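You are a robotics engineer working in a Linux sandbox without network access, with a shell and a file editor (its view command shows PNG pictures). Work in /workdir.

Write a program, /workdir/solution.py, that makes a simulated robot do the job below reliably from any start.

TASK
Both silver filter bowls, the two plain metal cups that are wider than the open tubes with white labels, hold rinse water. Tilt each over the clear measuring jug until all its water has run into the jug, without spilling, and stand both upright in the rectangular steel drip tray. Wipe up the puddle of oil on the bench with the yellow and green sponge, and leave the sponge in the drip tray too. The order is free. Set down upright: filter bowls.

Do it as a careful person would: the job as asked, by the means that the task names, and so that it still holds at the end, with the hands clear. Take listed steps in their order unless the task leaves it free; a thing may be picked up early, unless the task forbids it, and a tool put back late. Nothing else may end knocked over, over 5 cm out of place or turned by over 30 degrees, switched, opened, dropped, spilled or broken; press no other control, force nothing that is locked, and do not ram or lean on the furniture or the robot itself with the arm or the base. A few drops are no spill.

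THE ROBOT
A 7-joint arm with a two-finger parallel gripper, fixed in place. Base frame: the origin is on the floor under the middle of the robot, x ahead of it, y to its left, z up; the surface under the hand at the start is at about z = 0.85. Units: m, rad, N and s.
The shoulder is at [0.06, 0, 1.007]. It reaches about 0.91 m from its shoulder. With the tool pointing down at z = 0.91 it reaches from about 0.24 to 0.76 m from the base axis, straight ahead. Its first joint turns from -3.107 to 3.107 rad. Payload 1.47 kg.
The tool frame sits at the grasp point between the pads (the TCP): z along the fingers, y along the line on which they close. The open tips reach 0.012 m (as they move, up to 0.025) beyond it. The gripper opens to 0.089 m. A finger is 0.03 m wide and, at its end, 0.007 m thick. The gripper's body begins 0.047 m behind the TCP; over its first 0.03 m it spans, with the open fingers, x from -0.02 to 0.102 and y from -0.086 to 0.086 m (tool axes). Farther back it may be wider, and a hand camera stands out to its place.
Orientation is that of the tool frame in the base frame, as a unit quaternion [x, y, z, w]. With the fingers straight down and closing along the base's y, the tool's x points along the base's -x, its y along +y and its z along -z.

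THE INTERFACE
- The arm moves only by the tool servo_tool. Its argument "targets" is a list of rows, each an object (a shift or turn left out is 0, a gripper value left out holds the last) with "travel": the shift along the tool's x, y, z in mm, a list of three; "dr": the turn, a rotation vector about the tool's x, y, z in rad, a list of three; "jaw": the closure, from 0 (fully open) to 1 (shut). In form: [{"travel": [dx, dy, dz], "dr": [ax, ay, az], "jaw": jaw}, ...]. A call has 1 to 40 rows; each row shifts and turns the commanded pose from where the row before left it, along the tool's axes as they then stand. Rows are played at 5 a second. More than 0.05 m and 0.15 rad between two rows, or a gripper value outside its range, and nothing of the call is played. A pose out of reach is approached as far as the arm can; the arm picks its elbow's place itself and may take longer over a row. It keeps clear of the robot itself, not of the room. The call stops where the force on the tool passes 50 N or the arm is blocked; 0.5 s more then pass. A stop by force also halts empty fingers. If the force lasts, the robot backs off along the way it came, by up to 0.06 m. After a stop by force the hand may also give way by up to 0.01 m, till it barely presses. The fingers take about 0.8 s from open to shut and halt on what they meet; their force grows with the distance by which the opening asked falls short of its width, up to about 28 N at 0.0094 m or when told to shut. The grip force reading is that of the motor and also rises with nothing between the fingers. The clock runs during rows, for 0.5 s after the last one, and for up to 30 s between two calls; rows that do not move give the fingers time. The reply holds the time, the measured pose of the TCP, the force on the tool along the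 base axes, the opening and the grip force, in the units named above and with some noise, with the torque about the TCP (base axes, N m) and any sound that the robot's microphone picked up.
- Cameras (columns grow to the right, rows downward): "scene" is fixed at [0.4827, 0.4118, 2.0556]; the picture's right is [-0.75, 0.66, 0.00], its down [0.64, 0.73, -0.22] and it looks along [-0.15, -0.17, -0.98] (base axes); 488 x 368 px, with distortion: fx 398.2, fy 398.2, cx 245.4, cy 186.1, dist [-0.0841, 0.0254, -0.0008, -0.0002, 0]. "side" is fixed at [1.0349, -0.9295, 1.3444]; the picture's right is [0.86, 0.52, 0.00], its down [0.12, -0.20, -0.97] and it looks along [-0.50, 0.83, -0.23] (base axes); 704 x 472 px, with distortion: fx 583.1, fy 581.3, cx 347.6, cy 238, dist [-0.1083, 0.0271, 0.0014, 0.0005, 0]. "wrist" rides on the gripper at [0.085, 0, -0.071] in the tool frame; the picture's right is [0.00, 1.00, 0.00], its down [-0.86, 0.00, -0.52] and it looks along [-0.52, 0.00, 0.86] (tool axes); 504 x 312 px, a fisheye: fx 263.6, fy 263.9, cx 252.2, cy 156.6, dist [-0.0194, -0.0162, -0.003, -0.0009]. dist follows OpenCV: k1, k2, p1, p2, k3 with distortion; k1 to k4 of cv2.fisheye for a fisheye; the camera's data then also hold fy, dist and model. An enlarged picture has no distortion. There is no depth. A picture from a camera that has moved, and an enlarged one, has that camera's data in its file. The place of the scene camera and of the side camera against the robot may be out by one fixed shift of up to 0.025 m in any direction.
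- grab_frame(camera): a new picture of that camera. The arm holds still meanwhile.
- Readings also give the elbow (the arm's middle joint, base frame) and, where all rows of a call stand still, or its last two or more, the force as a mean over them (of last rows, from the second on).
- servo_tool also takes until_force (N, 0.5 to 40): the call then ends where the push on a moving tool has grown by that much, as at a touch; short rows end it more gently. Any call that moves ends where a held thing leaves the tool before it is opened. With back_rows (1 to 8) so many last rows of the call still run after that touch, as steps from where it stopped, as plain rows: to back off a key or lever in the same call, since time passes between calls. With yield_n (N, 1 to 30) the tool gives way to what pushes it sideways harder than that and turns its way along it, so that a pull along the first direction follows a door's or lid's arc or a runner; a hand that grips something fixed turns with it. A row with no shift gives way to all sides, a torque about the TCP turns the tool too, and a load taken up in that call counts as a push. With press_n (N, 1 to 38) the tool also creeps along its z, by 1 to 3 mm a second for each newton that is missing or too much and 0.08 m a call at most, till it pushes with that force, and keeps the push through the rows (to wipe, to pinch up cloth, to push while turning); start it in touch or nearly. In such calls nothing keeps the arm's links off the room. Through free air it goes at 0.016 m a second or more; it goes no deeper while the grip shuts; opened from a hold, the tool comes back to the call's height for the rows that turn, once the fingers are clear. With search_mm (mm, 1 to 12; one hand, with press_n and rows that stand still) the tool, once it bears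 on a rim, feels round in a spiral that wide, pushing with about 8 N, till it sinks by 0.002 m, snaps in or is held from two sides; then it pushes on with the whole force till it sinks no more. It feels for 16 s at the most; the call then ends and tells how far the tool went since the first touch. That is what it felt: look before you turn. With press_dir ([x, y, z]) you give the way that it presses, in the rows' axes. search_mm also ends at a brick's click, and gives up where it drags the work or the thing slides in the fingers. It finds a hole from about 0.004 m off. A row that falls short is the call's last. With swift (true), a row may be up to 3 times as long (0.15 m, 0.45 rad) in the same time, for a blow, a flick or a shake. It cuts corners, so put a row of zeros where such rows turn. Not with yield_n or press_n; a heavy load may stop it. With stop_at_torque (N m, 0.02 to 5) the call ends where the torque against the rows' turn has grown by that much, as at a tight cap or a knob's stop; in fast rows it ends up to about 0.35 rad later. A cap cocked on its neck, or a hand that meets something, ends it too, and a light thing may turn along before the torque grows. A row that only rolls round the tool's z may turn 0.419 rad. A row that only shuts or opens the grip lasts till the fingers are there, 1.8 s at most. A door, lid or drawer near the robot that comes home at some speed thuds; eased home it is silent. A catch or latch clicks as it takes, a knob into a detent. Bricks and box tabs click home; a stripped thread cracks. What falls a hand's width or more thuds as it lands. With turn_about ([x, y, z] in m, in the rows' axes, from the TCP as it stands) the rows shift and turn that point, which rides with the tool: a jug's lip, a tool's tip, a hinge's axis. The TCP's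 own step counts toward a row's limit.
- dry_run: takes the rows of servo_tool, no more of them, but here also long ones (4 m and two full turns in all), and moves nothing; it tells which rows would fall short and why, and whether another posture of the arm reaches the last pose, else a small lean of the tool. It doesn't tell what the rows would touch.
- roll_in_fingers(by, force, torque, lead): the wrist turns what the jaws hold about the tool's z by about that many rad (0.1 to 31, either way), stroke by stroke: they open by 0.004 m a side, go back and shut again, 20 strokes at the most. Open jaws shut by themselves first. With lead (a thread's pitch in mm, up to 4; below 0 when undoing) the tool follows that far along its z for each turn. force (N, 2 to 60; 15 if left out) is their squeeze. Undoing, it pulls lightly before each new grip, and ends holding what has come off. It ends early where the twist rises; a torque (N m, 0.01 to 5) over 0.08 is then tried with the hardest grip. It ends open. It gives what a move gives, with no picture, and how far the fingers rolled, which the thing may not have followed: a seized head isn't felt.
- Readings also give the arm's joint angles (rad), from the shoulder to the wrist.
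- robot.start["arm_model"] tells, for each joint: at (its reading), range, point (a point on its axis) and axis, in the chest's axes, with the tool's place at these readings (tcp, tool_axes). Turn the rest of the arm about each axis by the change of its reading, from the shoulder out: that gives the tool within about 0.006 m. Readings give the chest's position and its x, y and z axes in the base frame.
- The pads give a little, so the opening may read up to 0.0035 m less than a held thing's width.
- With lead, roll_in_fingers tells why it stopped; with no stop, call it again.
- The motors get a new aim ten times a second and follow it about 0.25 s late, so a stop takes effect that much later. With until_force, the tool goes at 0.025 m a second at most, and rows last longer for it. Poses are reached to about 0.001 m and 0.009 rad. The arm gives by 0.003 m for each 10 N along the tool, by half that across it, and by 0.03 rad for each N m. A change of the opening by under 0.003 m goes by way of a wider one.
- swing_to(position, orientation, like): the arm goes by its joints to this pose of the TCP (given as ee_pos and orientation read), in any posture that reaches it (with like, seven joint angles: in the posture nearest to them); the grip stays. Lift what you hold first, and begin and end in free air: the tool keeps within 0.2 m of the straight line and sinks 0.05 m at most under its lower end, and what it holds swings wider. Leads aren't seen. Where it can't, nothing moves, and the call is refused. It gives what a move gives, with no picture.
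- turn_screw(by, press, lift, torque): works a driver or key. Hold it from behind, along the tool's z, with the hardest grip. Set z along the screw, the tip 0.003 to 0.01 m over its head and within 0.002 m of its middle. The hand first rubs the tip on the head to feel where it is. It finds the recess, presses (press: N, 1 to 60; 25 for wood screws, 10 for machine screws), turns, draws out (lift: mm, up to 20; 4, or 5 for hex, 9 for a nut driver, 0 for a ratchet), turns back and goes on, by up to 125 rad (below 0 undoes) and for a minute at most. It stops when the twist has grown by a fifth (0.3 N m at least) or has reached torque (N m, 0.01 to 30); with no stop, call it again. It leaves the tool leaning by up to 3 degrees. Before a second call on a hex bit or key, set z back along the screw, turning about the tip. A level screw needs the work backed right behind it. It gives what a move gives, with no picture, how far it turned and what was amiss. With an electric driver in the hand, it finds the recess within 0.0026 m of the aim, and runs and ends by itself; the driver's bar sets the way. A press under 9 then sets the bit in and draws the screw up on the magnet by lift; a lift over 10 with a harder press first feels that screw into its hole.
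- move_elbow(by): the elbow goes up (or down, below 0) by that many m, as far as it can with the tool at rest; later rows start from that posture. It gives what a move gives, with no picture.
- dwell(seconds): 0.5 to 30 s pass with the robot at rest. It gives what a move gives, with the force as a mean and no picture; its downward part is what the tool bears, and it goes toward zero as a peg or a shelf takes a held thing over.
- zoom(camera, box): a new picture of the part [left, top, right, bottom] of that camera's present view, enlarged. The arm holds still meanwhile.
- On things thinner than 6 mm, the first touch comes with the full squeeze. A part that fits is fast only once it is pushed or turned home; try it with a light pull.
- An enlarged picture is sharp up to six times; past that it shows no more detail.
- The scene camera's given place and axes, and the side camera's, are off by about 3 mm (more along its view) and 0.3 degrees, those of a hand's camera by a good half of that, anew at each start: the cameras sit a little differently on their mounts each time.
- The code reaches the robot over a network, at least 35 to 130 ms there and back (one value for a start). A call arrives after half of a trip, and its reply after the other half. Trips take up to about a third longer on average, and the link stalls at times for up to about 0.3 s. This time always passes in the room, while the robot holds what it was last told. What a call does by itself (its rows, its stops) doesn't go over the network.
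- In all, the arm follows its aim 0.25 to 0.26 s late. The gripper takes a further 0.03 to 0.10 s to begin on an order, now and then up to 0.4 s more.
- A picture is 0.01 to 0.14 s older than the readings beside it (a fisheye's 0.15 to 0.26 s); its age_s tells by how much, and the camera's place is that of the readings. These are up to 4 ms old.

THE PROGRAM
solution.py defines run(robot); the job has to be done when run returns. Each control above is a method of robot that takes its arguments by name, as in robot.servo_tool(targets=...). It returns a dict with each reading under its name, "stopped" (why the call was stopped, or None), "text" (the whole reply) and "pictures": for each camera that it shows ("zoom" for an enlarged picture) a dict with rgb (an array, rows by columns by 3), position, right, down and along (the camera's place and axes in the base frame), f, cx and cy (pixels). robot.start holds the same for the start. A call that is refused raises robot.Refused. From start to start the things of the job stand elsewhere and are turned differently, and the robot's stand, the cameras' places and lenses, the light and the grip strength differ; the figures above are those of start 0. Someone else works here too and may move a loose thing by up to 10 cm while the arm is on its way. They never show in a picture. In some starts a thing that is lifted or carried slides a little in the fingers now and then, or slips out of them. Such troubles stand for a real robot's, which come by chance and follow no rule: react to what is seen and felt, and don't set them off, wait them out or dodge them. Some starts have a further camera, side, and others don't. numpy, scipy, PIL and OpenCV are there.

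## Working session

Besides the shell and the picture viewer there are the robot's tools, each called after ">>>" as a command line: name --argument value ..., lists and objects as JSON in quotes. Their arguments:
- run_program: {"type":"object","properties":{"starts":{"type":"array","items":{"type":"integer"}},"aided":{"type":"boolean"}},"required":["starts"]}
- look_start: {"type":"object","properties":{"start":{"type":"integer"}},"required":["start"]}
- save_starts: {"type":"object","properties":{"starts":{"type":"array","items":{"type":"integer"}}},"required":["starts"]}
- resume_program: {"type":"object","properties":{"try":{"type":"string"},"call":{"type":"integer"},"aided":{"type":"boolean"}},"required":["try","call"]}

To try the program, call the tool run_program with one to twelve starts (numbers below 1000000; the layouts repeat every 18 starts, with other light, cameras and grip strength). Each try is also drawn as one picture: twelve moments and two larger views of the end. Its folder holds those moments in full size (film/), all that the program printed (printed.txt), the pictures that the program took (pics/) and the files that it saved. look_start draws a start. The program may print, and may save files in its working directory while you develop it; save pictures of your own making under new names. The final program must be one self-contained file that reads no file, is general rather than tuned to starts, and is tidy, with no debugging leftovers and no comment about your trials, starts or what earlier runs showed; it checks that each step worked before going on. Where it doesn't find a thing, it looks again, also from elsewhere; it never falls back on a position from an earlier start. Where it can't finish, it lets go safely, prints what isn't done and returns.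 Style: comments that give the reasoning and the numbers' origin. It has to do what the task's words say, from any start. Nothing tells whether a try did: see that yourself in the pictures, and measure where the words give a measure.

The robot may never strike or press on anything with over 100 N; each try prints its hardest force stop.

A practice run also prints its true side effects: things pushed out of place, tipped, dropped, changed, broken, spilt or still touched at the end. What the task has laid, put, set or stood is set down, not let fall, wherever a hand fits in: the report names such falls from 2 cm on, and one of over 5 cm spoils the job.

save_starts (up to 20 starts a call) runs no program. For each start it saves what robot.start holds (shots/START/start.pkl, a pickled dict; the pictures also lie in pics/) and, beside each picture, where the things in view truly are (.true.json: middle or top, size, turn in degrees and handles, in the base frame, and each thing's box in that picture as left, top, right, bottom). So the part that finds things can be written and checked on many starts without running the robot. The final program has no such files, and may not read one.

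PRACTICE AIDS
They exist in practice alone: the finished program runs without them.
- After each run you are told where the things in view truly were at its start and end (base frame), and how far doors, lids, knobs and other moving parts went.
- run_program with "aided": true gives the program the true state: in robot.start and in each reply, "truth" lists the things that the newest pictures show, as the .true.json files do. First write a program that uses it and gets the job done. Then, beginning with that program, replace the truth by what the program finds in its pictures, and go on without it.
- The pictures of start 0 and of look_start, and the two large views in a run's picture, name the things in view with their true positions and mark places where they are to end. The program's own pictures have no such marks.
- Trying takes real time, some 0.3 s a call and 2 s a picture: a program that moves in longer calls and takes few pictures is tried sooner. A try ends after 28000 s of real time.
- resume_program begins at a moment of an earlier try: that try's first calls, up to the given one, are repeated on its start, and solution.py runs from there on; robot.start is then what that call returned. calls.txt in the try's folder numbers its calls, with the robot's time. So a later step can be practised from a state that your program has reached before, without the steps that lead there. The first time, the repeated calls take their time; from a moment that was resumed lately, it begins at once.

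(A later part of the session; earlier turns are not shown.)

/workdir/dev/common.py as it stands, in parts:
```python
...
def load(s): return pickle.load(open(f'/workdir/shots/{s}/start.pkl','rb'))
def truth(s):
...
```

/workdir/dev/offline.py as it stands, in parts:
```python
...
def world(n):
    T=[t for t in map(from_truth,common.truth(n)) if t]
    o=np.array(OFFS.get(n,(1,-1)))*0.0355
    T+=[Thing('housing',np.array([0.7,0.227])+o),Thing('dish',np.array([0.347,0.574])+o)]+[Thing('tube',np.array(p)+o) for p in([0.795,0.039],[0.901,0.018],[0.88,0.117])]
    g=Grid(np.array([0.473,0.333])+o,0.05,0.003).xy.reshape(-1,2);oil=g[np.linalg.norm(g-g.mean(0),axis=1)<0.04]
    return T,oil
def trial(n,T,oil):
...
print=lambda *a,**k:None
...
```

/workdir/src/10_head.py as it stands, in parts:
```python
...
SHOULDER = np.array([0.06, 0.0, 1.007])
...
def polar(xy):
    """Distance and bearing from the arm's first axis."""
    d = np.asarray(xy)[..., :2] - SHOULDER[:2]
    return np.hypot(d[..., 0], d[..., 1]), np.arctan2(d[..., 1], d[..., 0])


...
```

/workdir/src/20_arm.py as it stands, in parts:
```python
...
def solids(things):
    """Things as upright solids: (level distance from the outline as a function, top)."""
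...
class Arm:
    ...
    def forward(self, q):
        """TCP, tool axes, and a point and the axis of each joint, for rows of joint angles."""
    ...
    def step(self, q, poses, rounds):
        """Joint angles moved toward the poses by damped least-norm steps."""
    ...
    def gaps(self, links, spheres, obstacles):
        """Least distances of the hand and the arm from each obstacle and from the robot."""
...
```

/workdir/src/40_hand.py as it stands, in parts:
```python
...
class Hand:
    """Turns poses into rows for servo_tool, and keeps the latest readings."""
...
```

```bash
cd /workdir && cat src/50_job.py dev/aided.py dev/offline.py dev/common.py
```

```text
# ---------------------------------------------------------------- the job

CRUISE = 1.125      # TCP height at which a held bowl's foot passes 4 cm over the jug
INNER_ZONE = 0.5    # within this radius the arm reaches that height with any dip

# A bowl is taken from the side, the fingers dipping by 30 degrees, 37 mm under its rim and with
# its axis 10 mm ahead of the TCP. So the pads lie below the collar, the rim stays 6 mm off the
# palm, the hand passes over the tray's wall, and the camera looks into the bowl.
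GRIP_DIP = rad(30)
BOWL_WEIGHT = 2.35  # of an empty one, as the force sensor gives it

# The pour, forward over the far lip. For each tilt (degrees): how far the lip is ahead of the
# jug's axis and how high over its rim. The bowl's wall and the camera stay 15 mm off the rim.
POUR = np.array([[30, -0.08, 0.128], [44, 0.0, 0.078], [60, 0.0, 0.051], [75, -0.008, 0.032],
                 [90, -0.015, 0.022], [110, -0.015, 0.026]])

SPONGE_GRIP = 0.046     # squeezed to this from 0.06, the foam is held with about 7 N
SPONGE_TIP = 0.0235     # how far the tips then reach beyond the TCP


@dataclass
class Hold:
    """How a bowl sits in the hand: its rim's middle in the tool frame, and the tool's dip at
    which it is upright."""
    rim: np.ndarray
    dip: float

    @property
    def up(self):
        return np.array([np.cos(self.dip), 0, -np.sin(self.dip)])

    @property
    def lip(self):
        return self.rim + BOWL_R * np.array([np.sin(self.dip), 0, np.cos(self.dip)])

    def spheres(self):
        depths = np.array([[0.025], [0.06], [0.09]])
        return np.c_[self.rim - depths * self.up, [BOWL_R] * 3]

    def standing(self, xy, floor, yaw):
        """The pose in which the bowl stands upright there."""
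        return pose_with(self.rim, np.r_[xy, floor + BOWL_H], yaw, self.dip)

    def pouring(self, jug, yaw, degrees):
        ahead, above = (np.interp(degrees, POUR[:, 0], POUR[:, k]) for k in (1, 2))
        place = np.r_[jug.xy + ahead * heading(yaw), BENCH + JUG_H + above]
        return pose_with(self.lip, place, yaw, self.dip + rad(degrees))


FRESH_HOLD = Hold(0.037 * np.array([np.cos(GRIP_DIP), 0, -np.sin(GRIP_DIP)]) + [0, 0, 0.01],
                  GRIP_DIP)


def gate(pose, height=CRUISE):
    """The pose at cruising height from which this one is approached."""
    radius, bearing = polar(pose)
    return np.r_[SHOULDER[:2] + min(radius, INNER_ZONE) * heading(bearing), height, pose[3:]]


def headings_at(xy, step):
    """Yaws all round, counted from the place's bearing as the last joint's range is."""
    return polar(xy)[1] + rad(np.arange(-165, 166, step))


def in_tray(thing, tray):
    return box_gap(thing.xy, tray.xy, tray.yaw, TRAY_HALF) < -0.015


def sponge_pose(xy, floor, yaw, dip):
    """The pose that holds a sponge lying there, the pads' lowest corner 10 mm over the floor."""
    height = floor + 0.01 + 0.015 * abs(np.cos(dip))
    return pose_with([0, 0, SPONGE_TIP - 0.004 * abs(np.cos(dip))], np.r_[xy, height], yaw, dip)


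def sponge_spheres(dip):
    """The held sponge as spheres in the tool frame."""
    pose = sponge_pose([0, 0], 0, 0, dip)
    centres = np.array([(x, y, 0.016) for x in (-0.032, 0, 0.032) for y in (-0.016, 0.016)])
    return np.c_[(centres - pose[:3]) @ tool_axes(pose), [0.017] * 6]


class Job:
    def __init__(self, robot):
        self.robot, self.hand = robot, Hand(robot)
        self.things, self.oil = [], np.zeros((0, 2))
        self.hold = None            # a Hold while a bowl is in the hand
        self.sponge_dip = None      # the tool's dip at which the held sponge lies flat

    # ------------------------------------------------------------ helpers

    def all(self, kind):
        return [t for t in self.things if t.kind == kind]

    def without(self, thing):
        return [t for t in self.things if t is not thing]

    def held_spheres(self):
        if self.hold:
            return self.hold.spheres()
        return np.zeros((0, 4)) if self.sponge_dip is None else sponge_spheres(self.sponge_dip)

    def route(self, poses):
        """The path from the present pose, round the base, through these poses."""
        return [self.hand.pose] + arc(self.hand.pose, poses[0]) + list(poses[1:])

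    def rate(self, options, things=None, opening=None):
        """The cost of each option, a list of poses, with what the hand holds."""
        spheres = np.r_[hand_spheres(opening or self.hand.opening), self.held_spheres()]
        things = self.things if things is None else things
        return self.hand.rate([self.route(poses) for poses in options], things, spheres)

    def choose(self, options, purpose, extra=0, **how):
        """The index of the cheapest option."""
        costs = self.rate(options, **how) + extra
        if not np.isfinite(costs.min()):
            raise Trouble(f"there is no clear way to {purpose}")
        return int(costs.argmin())

    def travel(self, pose):
        # 0.1 m/s with a bowl: a sudden stop then raises the water by some 6 mm only.
        speed = dict(step=0.02, turn=0.1) if self.hold else dict(step=0.04, turn=0.14)
        self.hand.go(arc(self.hand.pose, pose), **speed)

    # ------------------------------------------------------------ the bowls

    def take_bowl(self, bowls):
        def way(bowl, yaw):
            grasp = FRESH_HOLD.standing(bowl.xy, BENCH, yaw)
            near = shifted(grasp, back=0.07)
            return [gate(near), shifted(near, up=0.08), near, grasp, shifted(grasp, up=0.14),
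                    gate(grasp)]

        plans = []
        for bowl in bowls:
            yaws = headings_at(bowl.xy, 15)
            costs = self.rate([way(bowl, yaw) for yaw in yaws], self.without(bowl), FULL_OPENING)
            plans += [(cost, bowl, yaw) for cost, yaw in zip(costs, yaws)]
        cost, bowl, yaw = min(plans, key=lambda plan: plan[0])
        if not np.isfinite(cost):
            raise Trouble("there is no clear way to take a bowl")
        self.hand.set_opening(FULL_OPENING)
        self.travel(way(bowl, yaw)[0])
        for stage in (1, 2, 3):
            self.recheck(bowl)
            self.hand.go([way(bowl, yaw)[stage]], step=0.015)
        self.recheck(bowl, within=0.006)
        if not 0.064 < self.hand.set_opening(0) < 0.078:
            raise Trouble(f"the fingers closed to {self.hand.opening} m, not on a bowl")
        self.hold, self.things = FRESH_HOLD, self.without(bowl)
        self.hand.go(way(bowl, yaw)[4:], step=0.015)
        self.check_hold()

    def pour(self):
        jug, tilts = self.all("jug")[0], POUR[:, 0]
        yaws = headings_at(jug.xy, 15)
        options = []
        for yaw in yaws:
            poses = [self.hold.pouring(jug, yaw, tilt) for tilt in tilts]
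            options.append([np.r_[poses[0][:2], CRUISE, yaw, self.hold.dip]] + poses)
        best = self.choose(options, "pour")
        self.travel(options[best][0])
        self.hand.go([options[best][1]], step=0.015, turn=0.07)
        self.recheck(jug)
        self.check_hold()
        before = self.hand.load(3)

        def tilt(*degrees, **speed):
            self.hand.go([self.hold.pouring(jug, yaws[best], d) for d in degrees], **speed)

        # One sweep of 25 degrees a second: a slow trickle clings to the bowl's wall and drips
        # off its foot, outside the jug.
        tilt(37, 44, step=0.015)
        tilt(*np.linspace(49, tilts[-1], 13), step=0.045)
        self.hand.load(3)
        after = self.hand.load(3)
        print(f"poured about {100 * (before - after):.0f} ml; the bowl weighs {after:.2f} N")
        self.check_hold()
        tilt(*np.linspace(tilts[-1], tilts[0], 13)[1:], step=0.045)
        self.hand.go([options[best][0]])

    def bowl_spots(self, tray):
        """Places in the tray for the held bowl, and for each the room that it leaves. The spot
        nearest to the robot is kept for the sponge, whose grip reaches less far."""
        room = TRAY_HALF - BOWL_R - 0.015
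        local = [(u, v) for u in np.linspace(-1, 1, 9) for v in np.linspace(-1, 1, 5)]
        spots = from_local(room * local, tray.xy, tray.yaw)
        taken = [t for t in self.all("bowl") + self.all("sponge") if in_tray(t, tray)]
        places = [t.xy for t in taken]
        if not any(t.kind == "sponge" for t in taken):
            places.append(spots[polar(spots)[0].argmin()])
        spacing = np.linalg.norm(spots[:, None] - np.array(places), axis=-1).min(1)
        if any(not in_tray(t, tray) for t in self.all("bowl")):
            # The other bowl comes later, so its place must be left free and nearer.
            apart = np.linalg.norm(spots[:, None] - spots, axis=-1)
            nearer = polar(spots)[0][None] < polar(spots)[0][:, None] + 0.02
            spacing = np.minimum(spacing, (np.minimum(apart, spacing) * nearer).max(1))
        order = np.argsort(-spacing)[:8]
        return spots[order], spacing[order]

    def stand_bowl(self):
        tray = self.all("tray")[0]
        self.look_at(tray)
        self.check_hold()

        def way(xy, yaw):
            down = self.hold.standing(xy, TRAY_FLOOR, yaw)
            away = shifted(down, back=0.075)
            return [gate(down), shifted(down, up=0.15), shifted(down, up=0.012), down, away,
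                    shifted(away, up=0.1), gate(away)]

        spots, spacing = self.bowl_spots(tray)
        choices = [(k, yaw) for k, xy in enumerate(spots) for yaw in headings_at(xy, 15)[5:-5]]
        extra = np.array([-40 * spacing[k] for k, _ in choices])
        options = [way(spots[k], yaw)[:4] for k, yaw in choices]
        k, yaw = choices[self.choose(options, "the tray", extra, opening=FULL_OPENING)]
        poses = way(spots[k], yaw)
        self.travel(poses[0])
        self.hand.go(poses[1:2], step=0.02)
        self.check_hold()
        self.hand.go(poses[2:3], step=0.015)
        self.touch_down(shifted(poses[3], up=-0.008), 3)
        self.hand.set_opening(FULL_OPENING)
        self.hold, bowl = None, Thing("bowl", spots[k])
        self.things.append(bowl)
        self.hand.go([shifted(self.hand.pose, back=0.075)], step=0.012)
        self.recheck(bowl)
        self.hand.go(poses[5:])

    def touch_down(self, lowest, force):
        """Lowers what is held till it is felt to bear."""
        stopped = self.hand.move([lowest], step=0.003, until_force=force)
        if not stopped or "as much as was asked" not in stopped:
            raise Trouble(f"no touch was felt on the way down: {stopped}")

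    # ------------------------------------------------------------ the sponge

    def take_sponge(self):
        sponge = self.all("sponge")[0]
        opening = 0.076     # 8 mm to spare on each side
        _, bearing = polar(sponge.xy)

        def way(turn, dip, lift):
            yaw = bearing + wrap(sponge.yaw + turn - bearing)
            grasp = sponge_pose(sponge.xy, BENCH, yaw, dip)
            high = shifted(grasp, up=0.16)
            high[:2] += (0.16 - lift) * (gate(grasp)[:2] - grasp[:2]) / 0.25
            return [gate(grasp), high, shifted(grasp, up=min(lift, 0.06)), grasp]

        # Leaning by 20 degrees, the hand later reaches some 8 cm farther into the tray.
        choices = [(half + rad(skew), rad(dip), lift) for half in (0, np.pi)
                   for skew in (0, -12, 12) for dip in (70, 55, 85) for lift in (0.16, 0.1, 0.04)]
        extra = np.array([3 * abs(wrap(turn, np.pi)) + 3 * abs(dip - rad(70)) - 2 * lift
                          for turn, dip, lift in choices])
        choice = choices[self.choose([way(*c) for c in choices], "take the sponge", extra,
                                     things=self.without(sponge), opening=opening)]
        self.hand.set_opening(opening)
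        self.travel(way(*choice)[0])
        self.hand.go([way(*choice)[1]])
        for stage in (2, 3):
            self.recheck(sponge)
            self.hand.go([way(*choice)[stage]], step=0.012)
        self.hand.set_opening(SPONGE_GRIP)
        self.sponge_dip, self.things = choice[1], self.without(sponge)
        self.hand.go(way(*choice)[2::-1], step=0.02)
        self.check_sponge()

    def strokes(self, oil, yaw, sideways, overrun):
        """Where the sponge's middle goes to cover the oil, back and forth in lanes."""
        way = yaw + sideways * np.pi / 2
        local = to_local(oil, 0, way)
        low, high = local.min(0), local.max(0)
        middle, half = (low + high) / 2, (high - low) / 2
        length = max(half[0] + overrun, 0.03)
        # Counting on the sponge's sole but for 15 mm at either edge.
        spread = max(half[1] - (SPONGE_HALF[0 if sideways else 1] - 0.015), 0.004)
        lanes = spread * np.array([0, -1, 1, 0])
        corners = [(length * end * (-1) ** k, lane) for k, lane in enumerate(lanes)
                   for end in (-1, 1)]
        return from_local(middle + corners, 0, way)

    def wipe(self, oil):
        dip = self.sponge_dip
        options, extra = [], []
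        for yaw in headings_at(oil.mean(0), 15):
            for sideways in (1, 0):
                for overrun in (0.025, 0.005, -0.012):
                    poses = [sponge_pose(xy, BENCH, yaw, dip)
                             for xy in self.strokes(oil, yaw, sideways, overrun)]
                    options.append([gate(poses[0]), shifted(poses[0], up=0.15)] + poses
                                   + [shifted(poses[-1], up=0.15), gate(poses[-1])])
                    extra.append(-25 * overrun - 0.5 * sideways)
        poses = options[self.choose(options, "wipe", np.array(extra))]
        self.travel(poses[0])
        self.hand.go([poses[1], shifted(poses[2], up=0.015)], step=0.02)
        self.check_sponge()
        self.touch_down(shifted(poses[2], up=-0.007), 3)
        down = (self.hand.axes.T @ -UP).tolist()
        for pose in poses[3:-2]:
            self.hand.go([np.r_[pose[:2], self.hand.pose[2], pose[3:]]], step=0.008, press_n=4,
                         press_dir=down)
        self.hand.go(poses[-2:], step=0.02)
        self.check_sponge()

    def lay_sponge(self):
        tray = self.all("tray")[0]
        self.look_at(tray)
        local = [(u, v) for u in np.linspace(-1, 1, 7) for v in np.linspace(-1, 1, 5)]
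        spots = from_local((TRAY_HALF - 0.055) * local, tray.xy, tray.yaw)
        others = [t.xy for t in self.all("bowl")] or [tray.xy + 1]
        spacing = np.linalg.norm(spots[:, None] - np.array(others), axis=-1).min(1)
        spots = spots[np.argsort(polar(spots)[0] - 3 * np.minimum(spacing, 0.13))[:8]]
        options = []
        for xy in spots:
            _, bearing = polar(xy)
            for turn in rad(np.arange(0, 360, 15)):
                yaw = bearing + wrap(tray.yaw + turn - bearing)
                down = sponge_pose(xy, TRAY_FLOOR, yaw, self.sponge_dip)
                for lift in (0.16, 0.07):
                    options.append([gate(down), shifted(down, up=lift), down])
        poses = options[self.choose(options, "lay the sponge in the tray", opening=0.07)]
        self.travel(poses[0])
        self.hand.go([poses[1], shifted(poses[2], up=0.015)], step=0.02)
        self.touch_down(shifted(poses[2], up=-0.007), 2)
        self.hand.set_opening(0.07)
        self.sponge_dip = None
        self.hand.go(poses[1::-1], step=0.02)

    # ------------------------------------------------------------ looking

    def view(self):
        """A picture from the hand's camera, the fingers and what they hold masked."""
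        self.hand.load(0.5)     # the picture is 0.25 s old, so the arm must have come to rest
        view = View(self.robot.grab_frame(camera="wrist")["pictures"]["wrist"])
        spheres = np.r_[hand_spheres(self.hand.opening)[:18], self.held_spheres()]
        place, axes = self.hand.measured()
        view.hide(place + spheres[:, :3] @ axes.T, 1.4 * spheres[:, 3])
        return view

    def sweep(self):
        """Views of all that the arm can reach, each place from several sides."""
        bearings = rad([-15, 15, 45, 75])
        if polar(self.hand.pose)[1] > bearings.mean():
            bearings = bearings[::-1]
        views = []
        for k, bearing in enumerate(bearings):
            for dip in rad([72, 45])[::(-1) ** k]:
                self.travel(np.r_[SHOULDER[:2] + 0.42 * heading(bearing), 1.24, bearing, dip])
                if not views:
                    self.hand.square_up()
                views.append(self.view())
        return views

    def look_at(self, thing):
        """Brings the thing into the free upper part of the picture, and measures it anew."""
        radius, bearing = polar(thing.xy)
        dip = self.hold.dip + rad(25) if self.hold else rad(60)
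        self.travel(np.r_[SHOULDER[:2] + (radius - 0.17) * heading(bearing), 1.15, bearing, dip])
        self.recheck(thing)
        if self.hold:
            self.hand.go([np.r_[self.hand.pose[:4], self.hold.dip]])


import pickle
NAMES={'filter bowl':'bowl','measuring jug':'jug','drip tray':'tray','sponge':'sponge','filter housing':'housing','metal sleeve':'tube','steel parts dish':'dish'}
def from_truth(t):
    k=NAMES.get(t['name'])
    if not k: return None
    xy=np.array(t.get('centre',t.get('top'))[:2]);yaw=None
    if k in('jug','tray'): yaw=rad(t['yaw'])
    if k=='sponge':
        if 'corners' not in t: return None
        c=np.array(t['corners'])[:,:2];e=max([c[1]-c[0],c[2]-c[1]],key=np.linalg.norm);yaw=np.arctan2(e[1],e[0])
    return Thing(k,xy,yaw)
class Spy:
    def __init__(s,robot): s.robot=robot;s.start=robot.start;s.Refused=robot.Refused;s.truth=[];s.n=0
    def __getattr__(s,name):
        def call(**k):
            r=getattr(s.robot,name)(**k);s.n+=1
            if 'truth' in r: s.truth=r['truth']
            if 'ee_pos' in r:
                ex=[l for l in r['text'].split('\n') if not l.startswith(('clock','ee_pos','orient','force','mean force','wrist_t','opening','grip_f','joint','elbow','chest','stopped in row'))]
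                if ex or (r['stopped'] and 'as much' not in r['stopped']): print('#',s.n,name,r['clock'],r['ee_pos'],r['opening'],r['stopped'],ex)
            return r
        return call
class Aided(Job):
    def __init__(s,robot):
        super().__init__(Spy(robot));s.rec=[]
    def shot(s,tag):
        v=s.view();s.rec.append(dict(tag=tag,pic=v.picture,free=v.free,truth=s.robot.truth,reading={k:x for k,x in s.hand.reading.items() if k not in('pictures','truth')},n=s.robot.n));return v
    def survey(s):
        views=[];s.things=[];orig=s.view
        def view():
            s.view=orig;v=s.shot('sweep');s.view=view
            for t in map(from_truth,s.robot.truth):
                if t and not any(o.kind==t.kind and np.linalg.norm(o.xy-t.xy)<0.02 for o in s.things): s.things.append(t)
            return v
        s.view=view;views=s.sweep();s.view=orig
        s.oil=find_oil(views,Grid((0.45,0.15),0.55,0.003));print('oil',len(s.oil),s.oil.mean(0) if len(s.oil) else '')
    def recheck(s,thing,within=0.02):
        s.shot('check '+thing.kind)
        c=[t for t in map(from_truth,s.robot.truth) if t and t.kind==thing.kind]
        t=min(c,key=lambda t:np.linalg.norm(t.xy-thing.xy),default=None)
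        if t is None: print('no truth for',thing.kind);return
        d=np.linalg.norm(t.xy-thing.xy)
        if d>0.004: print('MOVED',thing.kind,thing.xy,t.xy,s.robot.n,s.hand.pose.round(3))
        if d>within: raise Trouble('moved')
        thing.xy=t.xy
    def check_hold(s):
        s.shot('hold');p,R=s.hand.measured()
        c=[t for t in s.robot.truth if t['name']=='filter bowl']
        t=min(c,key=lambda t:np.linalg.norm(np.array(t['centre'])-p),default=None)
        if t: print('hold',s.robot.n,((R.T@(t['centre']-p)-(s.hold.rim-0.06*s.hold.up))*1000).round(1),'tilt',t['tilt'],round(np.degrees(s.hand.pose[4]-s.hold.dip)),s.hand.opening)
    def check_sponge(s):
        s.shot('sponge');p,R=s.hand.measured()
        for t in s.robot.truth:
            if t['name']=='sponge': print('sponge',s.robot.n,((R.T@(t['centre']-p))*1000).round(1),s.hand.opening,s.hand.reading['grip_force'])
    def run(s):
        _,b=polar(s.hand.pose);s.hand.pose[3]=b+wrap(s.hand.pose[3]-b)
        for k in range(6):
            try:
                s.survey();tray=s.all('tray')[0]
                bowls=[b for b in s.all('bowl') if not in_tray(b,tray)]
                if bowls: s.take_bowl(bowls);s.pour();s.stand_bowl()
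                elif not in_tray(s.all('sponge')[0],tray): s.take_sponge();s.wipe(s.oil);s.lay_sponge()
                else: return
            except Trouble as e:
                print('TROUBLE',s.robot.n,e);s.shot('trouble')
                for t in s.robot.truth:
                    if t['name'] in('filter bowl','sponge'): print('  ',t['name'],t['centre'],t.get('tilt'))
                if s.hold or s.sponge_dip: return
                s.hand.go([shifted(s.hand.pose,back=0.05),gate(shifted(s.hand.pose,back=0.05))])
def run(robot):
    j=Aided(robot)
    try: j.run()
    finally: pickle.dump(j.rec,open('rec.pkl','wb'))
import sys,time,common
exec(''.join(open(f'/workdir/src/{f}.py').read() for f in('10_head','20_arm','30_eyes','35_colour','40_hand','50_job'))+open('/workdir/dev/aided.py').read())
class Fake:
    class Refused(Exception): pass
    def __init__(s,start):
        s.start=start;s.arm=Arm(start);s.q=np.array([start['joint angles']]);s.p=np.array(start['ee_pos']);s.R=Rotation.from_quat(start['orientation']).as_matrix();s.o=0.089;s.worst=1;s.job=None
    def read(s,stopped=None):
        p,R,_,_=s.arm.forward(s.q)
        return {'ee_pos':p[0].tolist(),'orientation':Rotation.from_matrix(R[0]).as_quat().tolist(),'joint angles':s.q[0].tolist(),'opening':s.o,'stopped':stopped,'mean force':[0,0,-2.35]}
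    def servo_tool(s,targets,until_force=None,**k):
        for t in targets:
            if 'jaw' in t: s.o=max(0.089*(1-t['jaw']),0.0715 if t['jaw']==1 else 0)
            s.p=s.p+s.R@np.array(t.get('travel',[0,0,0]))/1000;s.R=s.R@Rotation.from_rotvec(t.get('dr',[0,0,0])).as_matrix()
            x,y,z=s.R.T;s.q=s.arm.step(s.q,np.r_[s.p,np.arctan2(y[0],-y[1]),np.arctan2(-z[2],x[2])][None],4)
            s.q=np.clip(s.q,s.arm.limits[:,0],s.arm.limits[:,1])
            g=s.arm.gaps(s.arm.forward(s.q),hand_spheres(s.o),[])[0];
            if g.min()<s.worst: s.worst=g.min();s.which=(g.argmin(),s.job.phase)
        return s.read('as much as was asked' if until_force else None)
    def dwell(s,seconds): return s.read()
    def swing_to(s,position,like,orientation): s.q=np.array([like]);return s.read()
class Off(Job):
    phase=''
    def view(s): return None
    def recheck(s,*a,**k): pass
    def check_hold(s): pass
    def check_sponge(s): pass
    def choose(s,options,purpose,extra=0,**how):
        c=s.rate(options,**how);i=super().choose(options,purpose,extra,**how) if not np.isfinite(c.min()) else int((c+extra).argmin())
        s.log.append(f'{purpose.split()[0]}:{c[i]:.1f}/{np.isfinite(c).sum()}');return i
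OFFS={0:(0,0),1:(0,0),2:(1,-1),3:(1,-1),4:(0,0),5:(0,-2),6:(2,-2),7:(2,-2),8:(1,-1)}
def world(n):
    T=[t for t in map(from_truth,common.truth(n)) if t]
    o=np.array(OFFS.get(n,(1,-1)))*0.0355
    T+=[Thing('housing',np.array([0.7,0.227])+o),Thing('dish',np.array([0.347,0.574])+o)]+[Thing('tube',np.array(p)+o) for p in([0.795,0.039],[0.901,0.018],[0.88,0.117])]
    g=Grid(np.array([0.473,0.333])+o,0.05,0.003).xy.reshape(-1,2);oil=g[np.linalg.norm(g-g.mean(0),axis=1)<0.04]
    return T,oil
def trial(n,T,oil):
    f=Fake(common.load(n));j=Off(f);f.job=j;j.things=T;j.log=[];t0=time.time()
    _,b=polar(j.hand.pose);j.hand.pose[3]=b+wrap(j.hand.pose[3]-b)
    def ph(name,*a): j.phase=name;getattr(j,name)(*a)
    try:
        for k in range(2):
            ph('sweep');ph('take_bowl',[b for b in j.all('bowl') if not in_tray(b,j.all('tray')[0])]);j.log.append('a%d'%np.degrees(j.hand.pose[3]-polar(j.hand.pose)[1]));ph('pour');j.log.append('a%d'%np.degrees(j.hand.pose[3]-polar(j.hand.pose)[1]));ph('stand_bowl')
        ph('sweep');ph('take_sponge');j.log.append('dip%d'%round(np.degrees(j.sponge_dip)));ph('wipe',oil);ph('lay_sponge');ph('sweep');res='ok'
    except Trouble as e: res=f'FAIL {j.phase} {e}'
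    sys.stdout.write(f"{n} {res} {' '.join(j.log)} self {f.worst:.3f} {f.which} {time.time()-t0:.0f}s\n");sys.stdout.flush()
print=lambda *a,**k:None
if __name__=='__main__':
    for n in map(int,sys.argv[1:]): trial(n,*world(n))
import pickle, numpy as np, cv2, json, sys, os
def load(s): return pickle.load(open(f'/workdir/shots/{s}/start.pkl','rb'))
def truth(s):
    out=[];seen=set()
    for c in ['scene','wrist','side']:
        f=f'/workdir/shots/{s}/pics/000_{c}.true.json'
        if not os.path.exists(f): continue
        for t in json.load(open(f))['things']:
            k=(t['name'],tuple(t.get('centre',t.get('top'))))
            if k in seen: continue
            seen.add(k); out.append(t)
    return out
def project(p,P):
    P=np.asarray(P,float)-np.asarray(p['position'])
    x=P@np.asarray(p['right']);y=P@np.asarray(p['down']);z=P@np.asarray(p['along'])
    m=p.get('model');d=p.get('dist')
    if m=='fisheye':
        r=np.hypot(x,y)+1e-12;th=np.arctan2(r,z);t2=th*th
        td=th*(1+t2*(d[0]+t2*(d[1]+t2*(d[2]+t2*d[3]))))
        a=x/r*td;b=y/r*td
    else:
        a=x/z;b=y/z
        if d is not None and m=='radial':
            r2=a*a+b*b;k=1+r2*(d[0]+r2*(d[1]+r2*d[4]))
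            a,b=a*k+2*d[2]*a*b+d[3]*(r2+2*a*a),b*k+d[2]*(r2+2*b*b)+2*d[3]*a*b
    return np.stack([p['f']*a+p['cx'],p.get('fy',p['f'])*b+p['cy']],-1)
def loadpic(path):
    p=json.load(open(path.replace('.png','.json')));p['rgb']=cv2.imread(path)[:,:,::-1].copy()
    for k in('position','right','down','along'):p[k]=np.array(p[k])
    return p
```

View /workdir/start0/pics/000_scene.png

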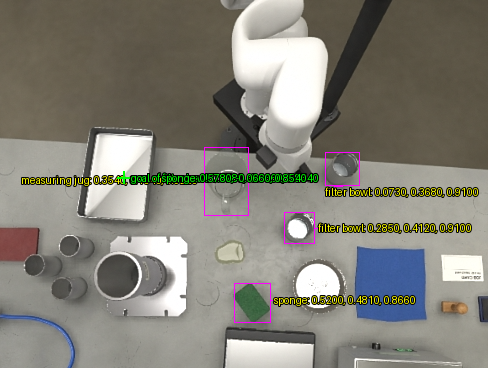

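View /workdir/start0/pics/000_side.png

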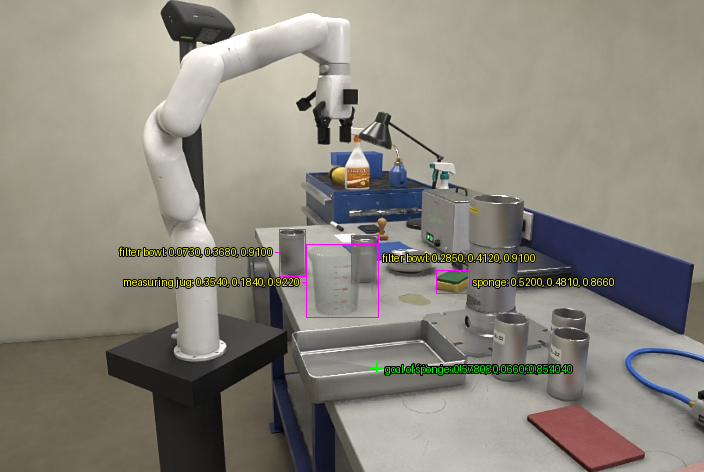

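```bash
cd /workdir/dev && cat o1.txt o2.txt; python -c "
import common,numpy as np
for n in range(18):
    T=common.truth(n)
    print(n,[(t['name'][:7],np.round(t.get('centre',t.get('top'))[:2],2).tolist(),round(t.get('yaw',0))) for t in T if t['name'] in ('filter bowl','measuring jug','drip tray','sponge','filter housing','steel parts dish')])
print(common.load(0)['arm_model'])
print(set(t['name'] for n in range(18) for t in common.truth(n)))
"
```

```text
0 FAIL lay_sponge there is no clear way to lay the sponge in the tray a-91 pour:2.2/8 a-111 the:0.4/73 a121 pour:2.2/6 a97 the:10.3/44 take:0.9/33 dip70 wipe:3.0/4 self -0.093 (np.int64(1), 'stand_bowl') 3s
1 FAIL lay_sponge there is no clear way to lay the sponge in the tray a61 pour:2.3/5 a91 the:0.4/39 a121 pour:2.3/4 a91 the:1.0/21 take:1.6/29 dip85 wipe:0.3/132 self 0.002 (np.int64(1), 'sweep') 3s
2 FAIL take_bowl there is no clear way to take a bowl  self 0.002 (np.int64(1), 'sweep') 0s
3 FAIL take_bowl there is no clear way to take a bowl a-106 pour:2.2/6 a-95 the:2.2/77 self 0.002 (np.int64(1), 'sweep') 1s
4 FAIL lay_sponge there is no clear way to lay the sponge in the tray a91 pour:2.2/4 a75 the:0.4/36 a106 pour:2.3/4 a75 the:1.0/27 take:0.3/43 dip70 wipe:0.3/122 self 0.002 (np.int64(1), 'sweep') 4s
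5 ok a150 pour:2.2/8 a122 the:2.2/41 a121 pour:2.3/5 a95 the:2.3/32 take:1.1/36 dip70 wipe:0.4/107 lay:3.4/10 self -0.009 (np.int64(1), 'sweep') 3s
6 FAIL lay_sponge there is no clear way to lay the sponge in the tray a121 pour:2.2/4 a90 the:0.4/27 a61 pour:2.2/4 a75 the:3.5/3 take:0.9/34 dip85 wipe:0.3/136 self 0.002 (np.int64(1), 'sweep') 3s
7 FAIL lay_sponge there is no clear way to lay the sponge in the tray a-106 pour:2.2/9 a-91 the:0.7/33 a61 pour:2.2/5 a75 the:0.9/28 take:1.2/32 dip70 wipe:0.3/105 self 0.002 (np.int64(1), 'sweep') 4s
8 FAIL take_bowl there is no clear way to take a bowl  self 0.014 (np.int64(1), 'sweep') 0s
9 FAIL take_bowl there is no clear way to take a bowl  self 0.002 (np.int64(1), 'sweep') 0s
10 FAIL lay_sponge there is no clear way to lay the sponge in the tray a61 pour:2.6/4 a104 the:2.1/35 a60 pour:2.3/4 a90 the:2.3/17 take:0.9/33 dip70 wipe:0.3/116 self 0.002 (np.int64(1), 'sweep') 3s
11 FAIL stand_bowl a move was stopped: the arm fell short by 0.139 m and 0.64 rad a76 pour:2.2/5 a77 the:0.7/49 self -0.017 (np.int64(1), 'stand_bowl') 1s
12 FAIL take_sponge there is no clear way to take the sponge a121 pour:2.2/5 a90 the:2.2/47 a61 pour:2.2/5 a58 the:2.2/39 self 0.002 (np.int64(1), 'sweep') 1s
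13 FAIL take_bowl there is no clear way to take a bowl a121 pour:2.2/5 a93 the:2.2/36 self 0.002 (np.int64(1), 'sweep') 1s
14 ok a76 pour:2.2/5 a75 the:2.5/52 a45 pour:2.2/5 a58 the:3.3/19 take:0.9/24 dip70 wipe:0.7/95 lay:6.6/2 self -0.027 (np.int64(1), 'stand_bowl') 3s
15 FAIL take_bowl there is no clear way to take a bowl  self 0.002 (np.int64(1), 'sweep') 0s
16 FAIL take_bowl there is no clear way to take a bowl a121 pour:2.3/5 a109 the:3.1/46 self -0.037 (np.int64(1), 'stand_bowl') 1s
17 ok a76 pour:2.3/8 a94 the:2.2/42 a61 pour:2.2/6 a79 the:2.2/40 take:3.2/9 dip70 wipe:0.3/121 lay:4.2/8 self 0.002 (np.int64(1), 'sweep') 4s
0 [('filter ', [0.28, 0.41], 42), ('measuri', [0.35, 0.18], 48), ('drip tr', [0.58, -0.07], 45), ('filter ', [0.07, 0.37], -14), ('sponge', [0.52, 0.48], 0)]
1 [('filter ', [0.33, 0.19], -54), ('measuri', [0.53, 0.05], -155), ('drip tr', [0.72, -0.18], 141), ('filter ', [0.23, 0.31], -54), ('sponge', [0.46, 0.49], 0)]
2 [('filter ', [0.44, 0.18], 115), ('measuri', [0.5, 0.07], 45), ('drip tr', [0.67, -0.14], -67), ('filter ', [0.32, 0.25], 161), ('sponge', [0.32, 0.42], 0)]
3 [('filter ', [0.41, 0.22], 138), ('measuri', [0.45, 0.04], 23), ('drip tr', [0.66, -0.11], -45), ('filter ', [0.23, 0.34], 41), ('sponge', [0.26, 0.46], 0)]
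4 [('filter ', [0.3, 0.12], -51), ('measuri', [0.56, 0.01], 17), ('drip tr', [0.72, -0.24], -43), ('filter ', [0.18, 0.42], 47), ('sponge', [0.52, 0.46], 0)]
5 [('filter ', [0.25, 0.22], -89), ('measuri', [0.44, 0.03], 44), ('drip tr', [0.7, -0.26], 120), ('filter ', [0.14, 0.3], -28), ('sponge', [0.59, 0.31], 0)]
6 [('filter ', [0.41, 0.12], -161), ('measuri', [0.56, -0.02], 61), ('drip tr', [0.75, -0.21], -134), ('filter ', [0.33, 0.31], 23), ('sponge', [0.53, 0.41], 0)]
7 [('filter ', [0.38, 0.12], -25), ('measuri', [0.54, 0.03], 45), ('drip tr', [0.76, -0.22], 155), ('filter ', [0.27, 0.27], -174), ('sponge', [0.54, 0.41], 0)]
8 [('filter ', [0.38, 0.15], -77), ('measuri', [0.5, 0.07], 45), ('drip tr', [0.67, -0.15], 141), ('filter ', [0.26, 0.22], 59), ('sponge', [0.53, 0.48], 0)]
9 [('filter ', [0.52, 0.18], -58), ('measuri', [0.44, 0.08], -38), ('drip tr', [0.74, -0.15], 152), ('filter ', [0.37, 0.23], -25), ('sponge', [0.59, 0.47], 0)]
10 [('filter ', [0.43, 0.1], -63), ('measuri', [0.58, 0.07], 45), ('drip tr', [0.74, -0.11], -45), ('filter ', [0.41, 0.28], -5), ('sponge', [0.57, 0.43], 0)]
11 [('filter ', [0.26, 0.2], 116), ('measuri', [0.5, 0.05], 45), ('drip tr', [0.66, -0.13], -62), ('filter ', [0.28, 0.38], 27), ('sponge', [0.44, 0.4], 0)]
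12 [('filter ', [0.27, 0.31], 4), ('measuri', [0.54, 0.1], 45), ('drip tr', [0.7, -0.12], 126), ('filter ', [0.39, 0.11], 50), ('sponge', [0.32, 0.49], 0)]
13 [('filter ', [0.41, 0.24], -175), ('measuri', [0.48, 0.04], -22), ('drip tr', [0.75, -0.19], -42), ('filter ', [0.25, 0.35], 21), ('sponge', [0.47, 0.36], 0)]
14 [('filter ', [0.25, 0.26], 134), ('measuri', [0.54, 0.1], 45), ('drip tr', [0.66, -0.09], 139), ('filter ', [0.37, 0.35], -40), ('sponge', [0.57, 0.47], 0)]
15 [('filter ', [0.36, 0.3], 52), ('measuri', [0.5, 0.07], 45), ('drip tr', [0.66, -0.19], -44), ('filter ', [0.29, 0.25], -47), ('sponge', [0.59, 0.39], 0)]
16 [('filter ', [0.4, 0.26], 141), ('measuri', [0.44, 0.06], -136), ('drip tr', [0.65, -0.08], -44), ('filter ', [0.17, 0.36], -77), ('sponge', [0.4, 0.43], 0)]
17 [('filter ', [0.3, 0.14], 149), ('measuri', [0.46, 0.06], -49), ('drip tr', [0.67, -0.1], 134), ('filter ', [0.16, 0.42], 152), ('sponge', [0.4, 0.43], 0)]
{'at': [0.90164, -0.2447, 0.00855, 1.47044, 0.00209, 1.91585, -2.23123], 'range': [[-3.05433, 3.05433], [-2.02458, 2.05949], [-3.05433, 3.05433], [-0.05236, 3.15905], [-3.05433, 3.05433], [-1.65806, 3.10669], [-3.05433, 3.05433]], 'point': [[0.06, 0.0, 0.0], [0.06, 0.0, 0.0], [0.016, -0.0557, 0.2843], [0.0472, -0.0155, 0.297], [0.2286, 0.2185, 0.4858], [0.2286, 0.2185, 0.4858], [0.2752, 0.2786, 0.3888]], 'axis': [[0.0, 0.0, 1.0], [-0.7844, 0.6203, 0.0], [-0.1503, -0.19, 0.9702], [-0.7895, 0.6138, -0.0021], [0.577, 0.7434, 0.3383], [-0.7899, 0.6132, 0.0], [0.0, 0.0, -1.0]], 'slides': [False, False, False, False, False, False, False], 'tcp': [0.2752, 0.2786, 0.239], 'tool_axes': [[-1.0, -0.0003, 0.0], [-0.0003, 1.0, 0.0], [0.0, 0.0, -1.0]]}
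{'measuring jug', 'drip tray', 'sponge', 'filter bowl'}
```

```bash
cd /workdir/dev && cat > why.py <<'EOF'
import sys
sys.argv=[sys.argv[0]]+sys.argv[1:]
import offline as O
from offline import *
import builtins
def why(arm,q_now,path,spheres,obstacles,names):
    q=q_now[None];first=arm.gaps(arm.forward(q),spheres,obstacles)[0];least=np.minimum(0.003,first-0.002)
    path=np.array(path)
    for leg in range(len(path)-1):
        count=max(1,int(np.ceil((np.abs(path[leg+1]-path[leg])/[0.03,0.03,0.03,0.15,0.15]).max())))
        for share in np.linspace(0,1,count+1)[1:]:
            p=(1-share)*path[leg]+share*path[leg+1]
            m=arm.step(q,p[None],3);l=arm.forward(m);jump=np.abs(m-q).max();q=m
            g=arm.gaps(l,spheres,obstacles)[0]
            sp=np.minimum(m-arm.limits[:,0],arm.limits[:,1]-m)[0]
            if np.linalg.norm(l[0][0]-p[:3])>0.002: return f'leg{leg} miss'
            if (g<=least).any(): i=(g-least).argmin();return f'leg{leg}@{share:.1f} {names[i]} {g[i]:.3f}'
            if jump>0.6: return f'leg{leg} jump'
            if sp.min()<0.08: return f'leg{leg} limit j{sp.argmin()+1}'
            if arm.stretch-np.linalg.norm(l[2][0,4]-SHOULDER)<0.003: return f'leg{leg} reach'
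    return 'ok'
orig=O.Hand.rate
def rate(s,paths,things,spheres=None):
    c=orig(s,paths,things,spheres)
    if not np.isfinite(c).any():
        names=[]
        for t in things: names+= [t.kind]+(['handle'] if t.kind=='jug' and t.yaw is not None else [])
        names+=['bench','mast','head','base','upper']
        for p in paths[::max(1,len(paths)//30)]:
            builtins.print('   ',np.round(p[-1][:3],2),round(np.degrees(p[-1][3]-polar(p[-1])[1])),round(np.degrees(p[-1][4])),why(s.arm,s.joints,p,spheres,solids(things),names))
    return c
O.Hand.rate=rate
for n in map(int,sys.argv[1:]): trial(n,*world(n))
EOF
OMP_NUM_THREADS=1 python why.py 2 8 1
```

```text
    [0.44 0.18 1.12] -165 30 leg0@1.0 mast -0.003
    [0.44 0.19 1.12] -151 30 leg0@1.0 mast -0.002
    [0.44 0.19 1.12] -136 30 leg0@1.0 mast 0.000
    [0.44 0.19 1.12] -121 30 leg0@1.0 mast 0.002
    [0.44 0.19 1.12] -106 30 leg1@0.3 mast -0.005
    [0.43 0.19 1.12] -91 30 leg1@0.3 mast -0.001
    [0.43 0.19 1.12] -76 30 leg1@0.7 mast -0.003
    [0.43 0.18 1.12] -61 30 leg1@1.0 mast -0.002
    [0.43 0.18 1.12] -46 30 leg2@0.5 mast 0.001
    [0.43 0.18 1.12] -31 30 leg3@1.0 mast -0.003
    [0.43 0.18 1.12] -15 30 leg6@1.0 upper -0.005
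    [0.43 0.18 1.12] 0 30 leg6@0.7 upper -0.003
    [0.43 0.17 1.12] 15 30 leg6@1.0 upper -0.006
    [0.43 0.17 1.12] 31 30 leg7@0.7 jug 0.001
    [0.44 0.17 1.12] 46 30 leg7@0.7 jug -0.013
    [0.44 0.17 1.12] 61 30 leg7@0.7 jug -0.013
    [0.44 0.17 1.12] 76 30 leg7@0.7 jug -0.013
    [0.44 0.17 1.12] 91 30 leg7@0.7 jug -0.010
    [0.44 0.17 1.12] 106 30 leg7@0.7 jug -0.010
    [0.45 0.17 1.12] 121 30 leg7@0.7 jug -0.013
    [0.45 0.18 1.12] 136 30 leg5 reach
    [0.45 0.18 1.12] 151 30 leg5 miss
    [0.45 0.18 1.12] 165 30 leg4 miss
    [0.33 0.25 1.12] -165 30 leg0@0.8 mast -0.001
    [0.33 0.25 1.12] -151 30 leg0@0.8 mast 0.001
    [0.33 0.25 1.12] -136 30 leg0@0.8 mast 0.002
    [0.32 0.25 1.12] -121 30 leg0@1.0 mast -0.004
    [0.32 0.25 1.12] -106 30 leg0@1.0 mast -0.001
    [0.32 0.25 1.12] -91 30 leg0@1.0 mast 0.003
    [0.32 0.25 1.12] -76 30 leg1@0.3 mast 0.000
    [0.32 0.25 1.12] -61 30 leg1@1.0 mast -0.006
    [0.32 0.25 1.12] -46 30 leg2@0.5 mast -0.004
    [0.32 0.24 1.12] -31 30 leg3@1.0 mast 0.002
    [0.32 0.24 1.12] -15 30 leg6@0.7 upper -0.011
    [0.32 0.24 1.12] 0 30 leg6@0.3 upper -0.006
    [0.32 0.24 1.12] 15 30 leg6@0.7 upper -0.012
    [0.32 0.24 1.12] 31 30 leg7@0.3 upper -0.006
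    [0.32 0.24 1.12] 46 30 leg8@0.7 bowl 0.001
    [0.33 0.24 1.12] 61 30 leg7@1.0 bowl -0.000
    [0.33 0.24 1.12] 76 30 leg7@1.0 bowl -0.008
    [0.33 0.24 1.12] 91 30 leg7@0.7 jug -0.005
    [0.33 0.24 1.12] 106 30 leg7@1.0 bowl -0.008
    [0.33 0.24 1.12] 121 30 leg7@1.0 bowl 0.000
    [0.33 0.25 1.12] 136 30 leg7@1.0 bowl -0.008
    [0.33 0.25 1.12] 151 30 leg5 miss
    [0.33 0.25 1.12] 165 30 leg5 reach
2 FAIL take_bowl there is no clear way to take a bowl  self 0.002 (np.int64(1), 'sweep') 1s
    [0.39 0.16 1.12] -165 30 leg1@0.2 mast -0.003
    [0.39 0.16 1.12] -151 30 leg1@0.2 mast -0.003
    [0.38 0.16 1.12] -136 30 leg1@0.2 mast -0.000
    [0.38 0.16 1.12] -121 30 leg1@0.2 mast 0.003
    [0.38 0.16 1.12] -106 30 leg1@0.7 mast -0.007
    [0.38 0.16 1.12] -91 30 leg1@0.7 mast 0.000
    [0.38 0.16 1.12] -76 30 leg1@1.0 mast -0.000
    [0.37 0.16 1.12] -61 30 leg2@0.7 mast -0.002
    [0.37 0.16 1.12] -46 30 leg3@0.5 mast -0.002
    [0.37 0.15 1.12] -31 30 leg4@1.0 mast -0.000
    [0.37 0.15 1.12] -15 30 leg6@0.3 upper 0.001
    [0.37 0.15 1.12] 0 30 leg6@0.3 upper -0.008
    [0.38 0.15 1.12] 15 30 leg6@0.3 upper 0.002
    [0.38 0.15 1.12] 31 30 leg7@0.3 upper -0.007
    [0.38 0.15 1.12] 46 30 leg8@1.0 jug 0.001
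    [0.38 0.15 1.12] 61 30 leg7@1.0 jug 0.000
    [0.38 0.15 1.12] 76 30 leg7@0.7 jug -0.006
    [0.39 0.15 1.12] 91 30 leg7@0.7 jug -0.006
    [0.39 0.15 1.12] 106 30 leg7@0.7 jug -0.010
    [0.39 0.15 1.12] 121 30 leg7@0.7 jug -0.010
    [0.39 0.15 1.12] 136 30 leg7@0.7 jug -0.010
    [0.39 0.15 1.12] 151 30 leg5 reach
    [0.39 0.16 1.12] 165 30 leg5 miss
    [0.26 0.23 1.12] -165 30 leg0@1.0 mast -0.003
    [0.26 0.23 1.12] -151 30 leg0@1.0 mast -0.000
    [0.26 0.23 1.12] -136 30 leg0@1.0 mast 0.002
    [0.26 0.23 1.12] -121 30 leg1@0.3 mast -0.005
    [0.25 0.23 1.12] -107 30 leg1@0.3 mast -0.002
    [0.25 0.23 1.12] -92 30 leg1@0.3 mast 0.001
    [0.25 0.23 1.12] -77 30 leg1@0.5 mast 0.001
    [0.25 0.23 1.12] -61 30 leg1@1.0 mast -0.003
    [0.25 0.22 1.12] -46 30 leg2@1.0 mast -0.005
    [0.25 0.22 1.12] -31 30 leg3@0.5 mast -0.006
    [0.25 0.22 1.12] -15 30 leg5@0.5 bench 0.002
    [0.25 0.22 1.12] 0 30 leg5@1.0 bench -0.041
    [0.26 0.22 1.12] 15 30 leg6@0.3 bench -0.015
    [0.26 0.22 1.12] 31 30 leg6@1.0 upper -0.002
    [0.26 0.22 1.12] 46 30 leg8@0.3 upper -0.003
    [0.26 0.22 1.12] 61 30 leg7@1.0 bowl 0.003
    [0.26 0.22 1.12] 77 30 leg7@1.0 bowl -0.001
    [0.27 0.22 1.12] 92 30 leg7@1.0 bowl -0.007
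    [0.27 0.22 1.12] 107 30 leg7@1.0 bowl -0.012
    [0.27 0.22 1.12] 121 30 leg7@1.0 bowl 0.001
    [0.27 0.22 1.12] 136 30 leg7@1.0 bowl -0.001
    [0.27 0.23 1.12] 151 30 leg8@0.5 bowl -0.001
    [0.27 0.23 1.12] 165 30 leg6 limit j7
8 FAIL take_bowl there is no clear way to take a bowl  self 0.014 (np.int64(1), 'sweep') 1s
    [ 0.63 -0.16  0.89] 157 85 leg7@0.3 bowl 0.001
    [ 0.63 -0.16  0.89] -113 85 leg7@0.3 bowl -0.007
    [ 0.63 -0.16  0.89] -23 85 leg7@0.3 bowl 0.001
    [ 0.63 -0.17  0.89] 67 85 leg7@0.3 bowl -0.007
    [ 0.65 -0.18  0.89] 158 85 leg7@0.3 bowl 0.002
    [ 0.65 -0.18  0.89] -112 85 leg7@0.3 bowl -0.010
    [ 0.65 -0.18  0.89] -22 85 leg7@0.3 bowl 0.002
    [ 0.65 -0.18  0.89] 68 85 leg7@0.3 bowl -0.010
    [ 0.64 -0.15  0.89] 155 85 leg7@0.3 bowl -0.010
    [ 0.64 -0.14  0.89] -115 85 leg7@0.3 bowl -0.010
    [ 0.64 -0.14  0.89] -25 85 leg7@0.3 bowl -0.010
    [ 0.64 -0.15  0.89] 65 85 leg7@0.3 bowl -0.010
    [ 0.67 -0.2   0.89] 159 85 leg6 miss
    [ 0.67 -0.2   0.89] -111 85 leg7@0.3 bowl -0.010
    [ 0.67 -0.2   0.89] -21 85 leg7@0.3 bowl 0.002
    [ 0.67 -0.2   0.89] 69 85 leg7@0.3 bowl -0.010
    [ 0.7  -0.22  0.89] 160 85 leg6 miss
    [ 0.7  -0.22  0.89] -110 85 leg6 reach
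    [ 0.69 -0.22  0.89] -20 85 leg7@0.3 bowl -0.010
    [ 0.69 -0.22  0.89] 70 85 leg6 miss
    [ 0.66 -0.13  0.89] 153 85 leg7@0.3 bowl -0.010
    [ 0.66 -0.13  0.89] -117 85 leg7@0.3 bowl -0.010
    [ 0.66 -0.13  0.89] -27 85 leg7@0.3 bowl -0.010
    [ 0.66 -0.13  0.89] 63 85 leg7@0.3 bowl -0.010
    [ 0.67 -0.17  0.89] 156 85 leg7@0.3 bowl -0.010
    [ 0.67 -0.16  0.89] -114 85 leg7@0.3 bowl -0.010
    [ 0.66 -0.16  0.89] -24 85 leg7@0.3 bowl -0.010
    [ 0.66 -0.17  0.89] 66 85 leg7@0.3 bowl -0.010
    [ 0.71 -0.2   0.89] 158 85 leg6 reach
    [ 0.71 -0.2   0.89] -112 85 leg6 miss
    [ 0.71 -0.2   0.89] -22 85 leg7@0.3 bowl -0.010
    [ 0.71 -0.2   0.89] 68 85 leg6 miss
    [ 0.63 -0.16  0.89] 157 85 leg7@0.3 bowl 0.001
    [ 0.63 -0.16  0.89] -113 85 leg7@0.3 bowl -0.007
    [ 0.63 -0.16  0.89] -23 85 leg7@0.3 bowl 0.001
    [ 0.63 -0.17  0.89] 67 85 leg7@0.3 bowl -0.007
    [ 0.65 -0.18  0.89] 158 85 leg7@0.3 bowl 0.002
    [ 0.65 -0.18  0.89] -112 85 leg7@0.3 bowl -0.010
    [ 0.65 -0.18  0.89] -22 85 leg7@0.3 bowl 0.002
    [ 0.65 -0.18  0.89] 68 85 leg7@0.3 bowl -0.010
    [ 0.64 -0.15  0.89] 155 85 leg7@0.3 bowl -0.010
    [ 0.64 -0.14  0.89] -115 85 leg7@0.3 bowl -0.010
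    [ 0.64 -0.14  0.89] -25 85 leg7@0.3 bowl -0.010
    [ 0.64 -0.15  0.89] 65 85 leg7@0.3 bowl -0.010
    [ 0.67 -0.2   0.89] 159 85 leg6 miss
    [ 0.67 -0.2   0.89] -111 85 leg7@0.3 bowl -0.010
    [ 0.67 -0.2   0.89] -21 85 leg7@0.3 bowl 0.002
    [ 0.67 -0.2   0.89] 69 85 leg7@0.3 bowl -0.010
    [ 0.7  -0.22  0.89] 160 85 leg6 miss
    [ 0.7  -0.22  0.89] -110 85 leg6 reach
    [ 0.69 -0.22  0.89] -20 85 leg7@0.3 bowl -0.010
    [ 0.69 -0.22  0.89] 70 85 leg6 miss
    [ 0.66 -0.13  0.89] 153 85 leg7@0.3 bowl -0.010
    [ 0.66 -0.13  0.89] -117 85 leg7@0.3 bowl -0.010
    [ 0.66 -0.13  0.89] -27 85 leg7@0.3 bowl -0.010
    [ 0.66 -0.13  0.89] 63 85 leg7@0.3 bowl -0.010
    [ 0.67 -0.17  0.89] 156 85 leg7@0.3 bowl -0.010
    [ 0.67 -0.16  0.89] -114 85 leg7@0.3 bowl -0.010
    [ 0.66 -0.16  0.89] -24 85 leg7@0.3 bowl -0.010
    [ 0.66 -0.17  0.89] 66 85 leg7@0.3 bowl -0.010
    [ 0.71 -0.2   0.89] 158 85 leg6 reach
    [ 0.71 -0.2   0.89] -112 85 leg6 miss
    [ 0.71 -0.2   0.89] -22 85 leg7@0.3 bowl -0.010
    [ 0.71 -0.2   0.89] 68 85 leg6 miss
1 FAIL lay_sponge there is no clear way to lay the sponge in the tray a61 pour:2.3/5 a91 the:0.4/39 a121 pour:2.3/4 a91 the:1.0/21 take:1.6/29 dip85 wipe:0.3/132 self 0.002 (np.int64(1), 'sweep') 5s
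```

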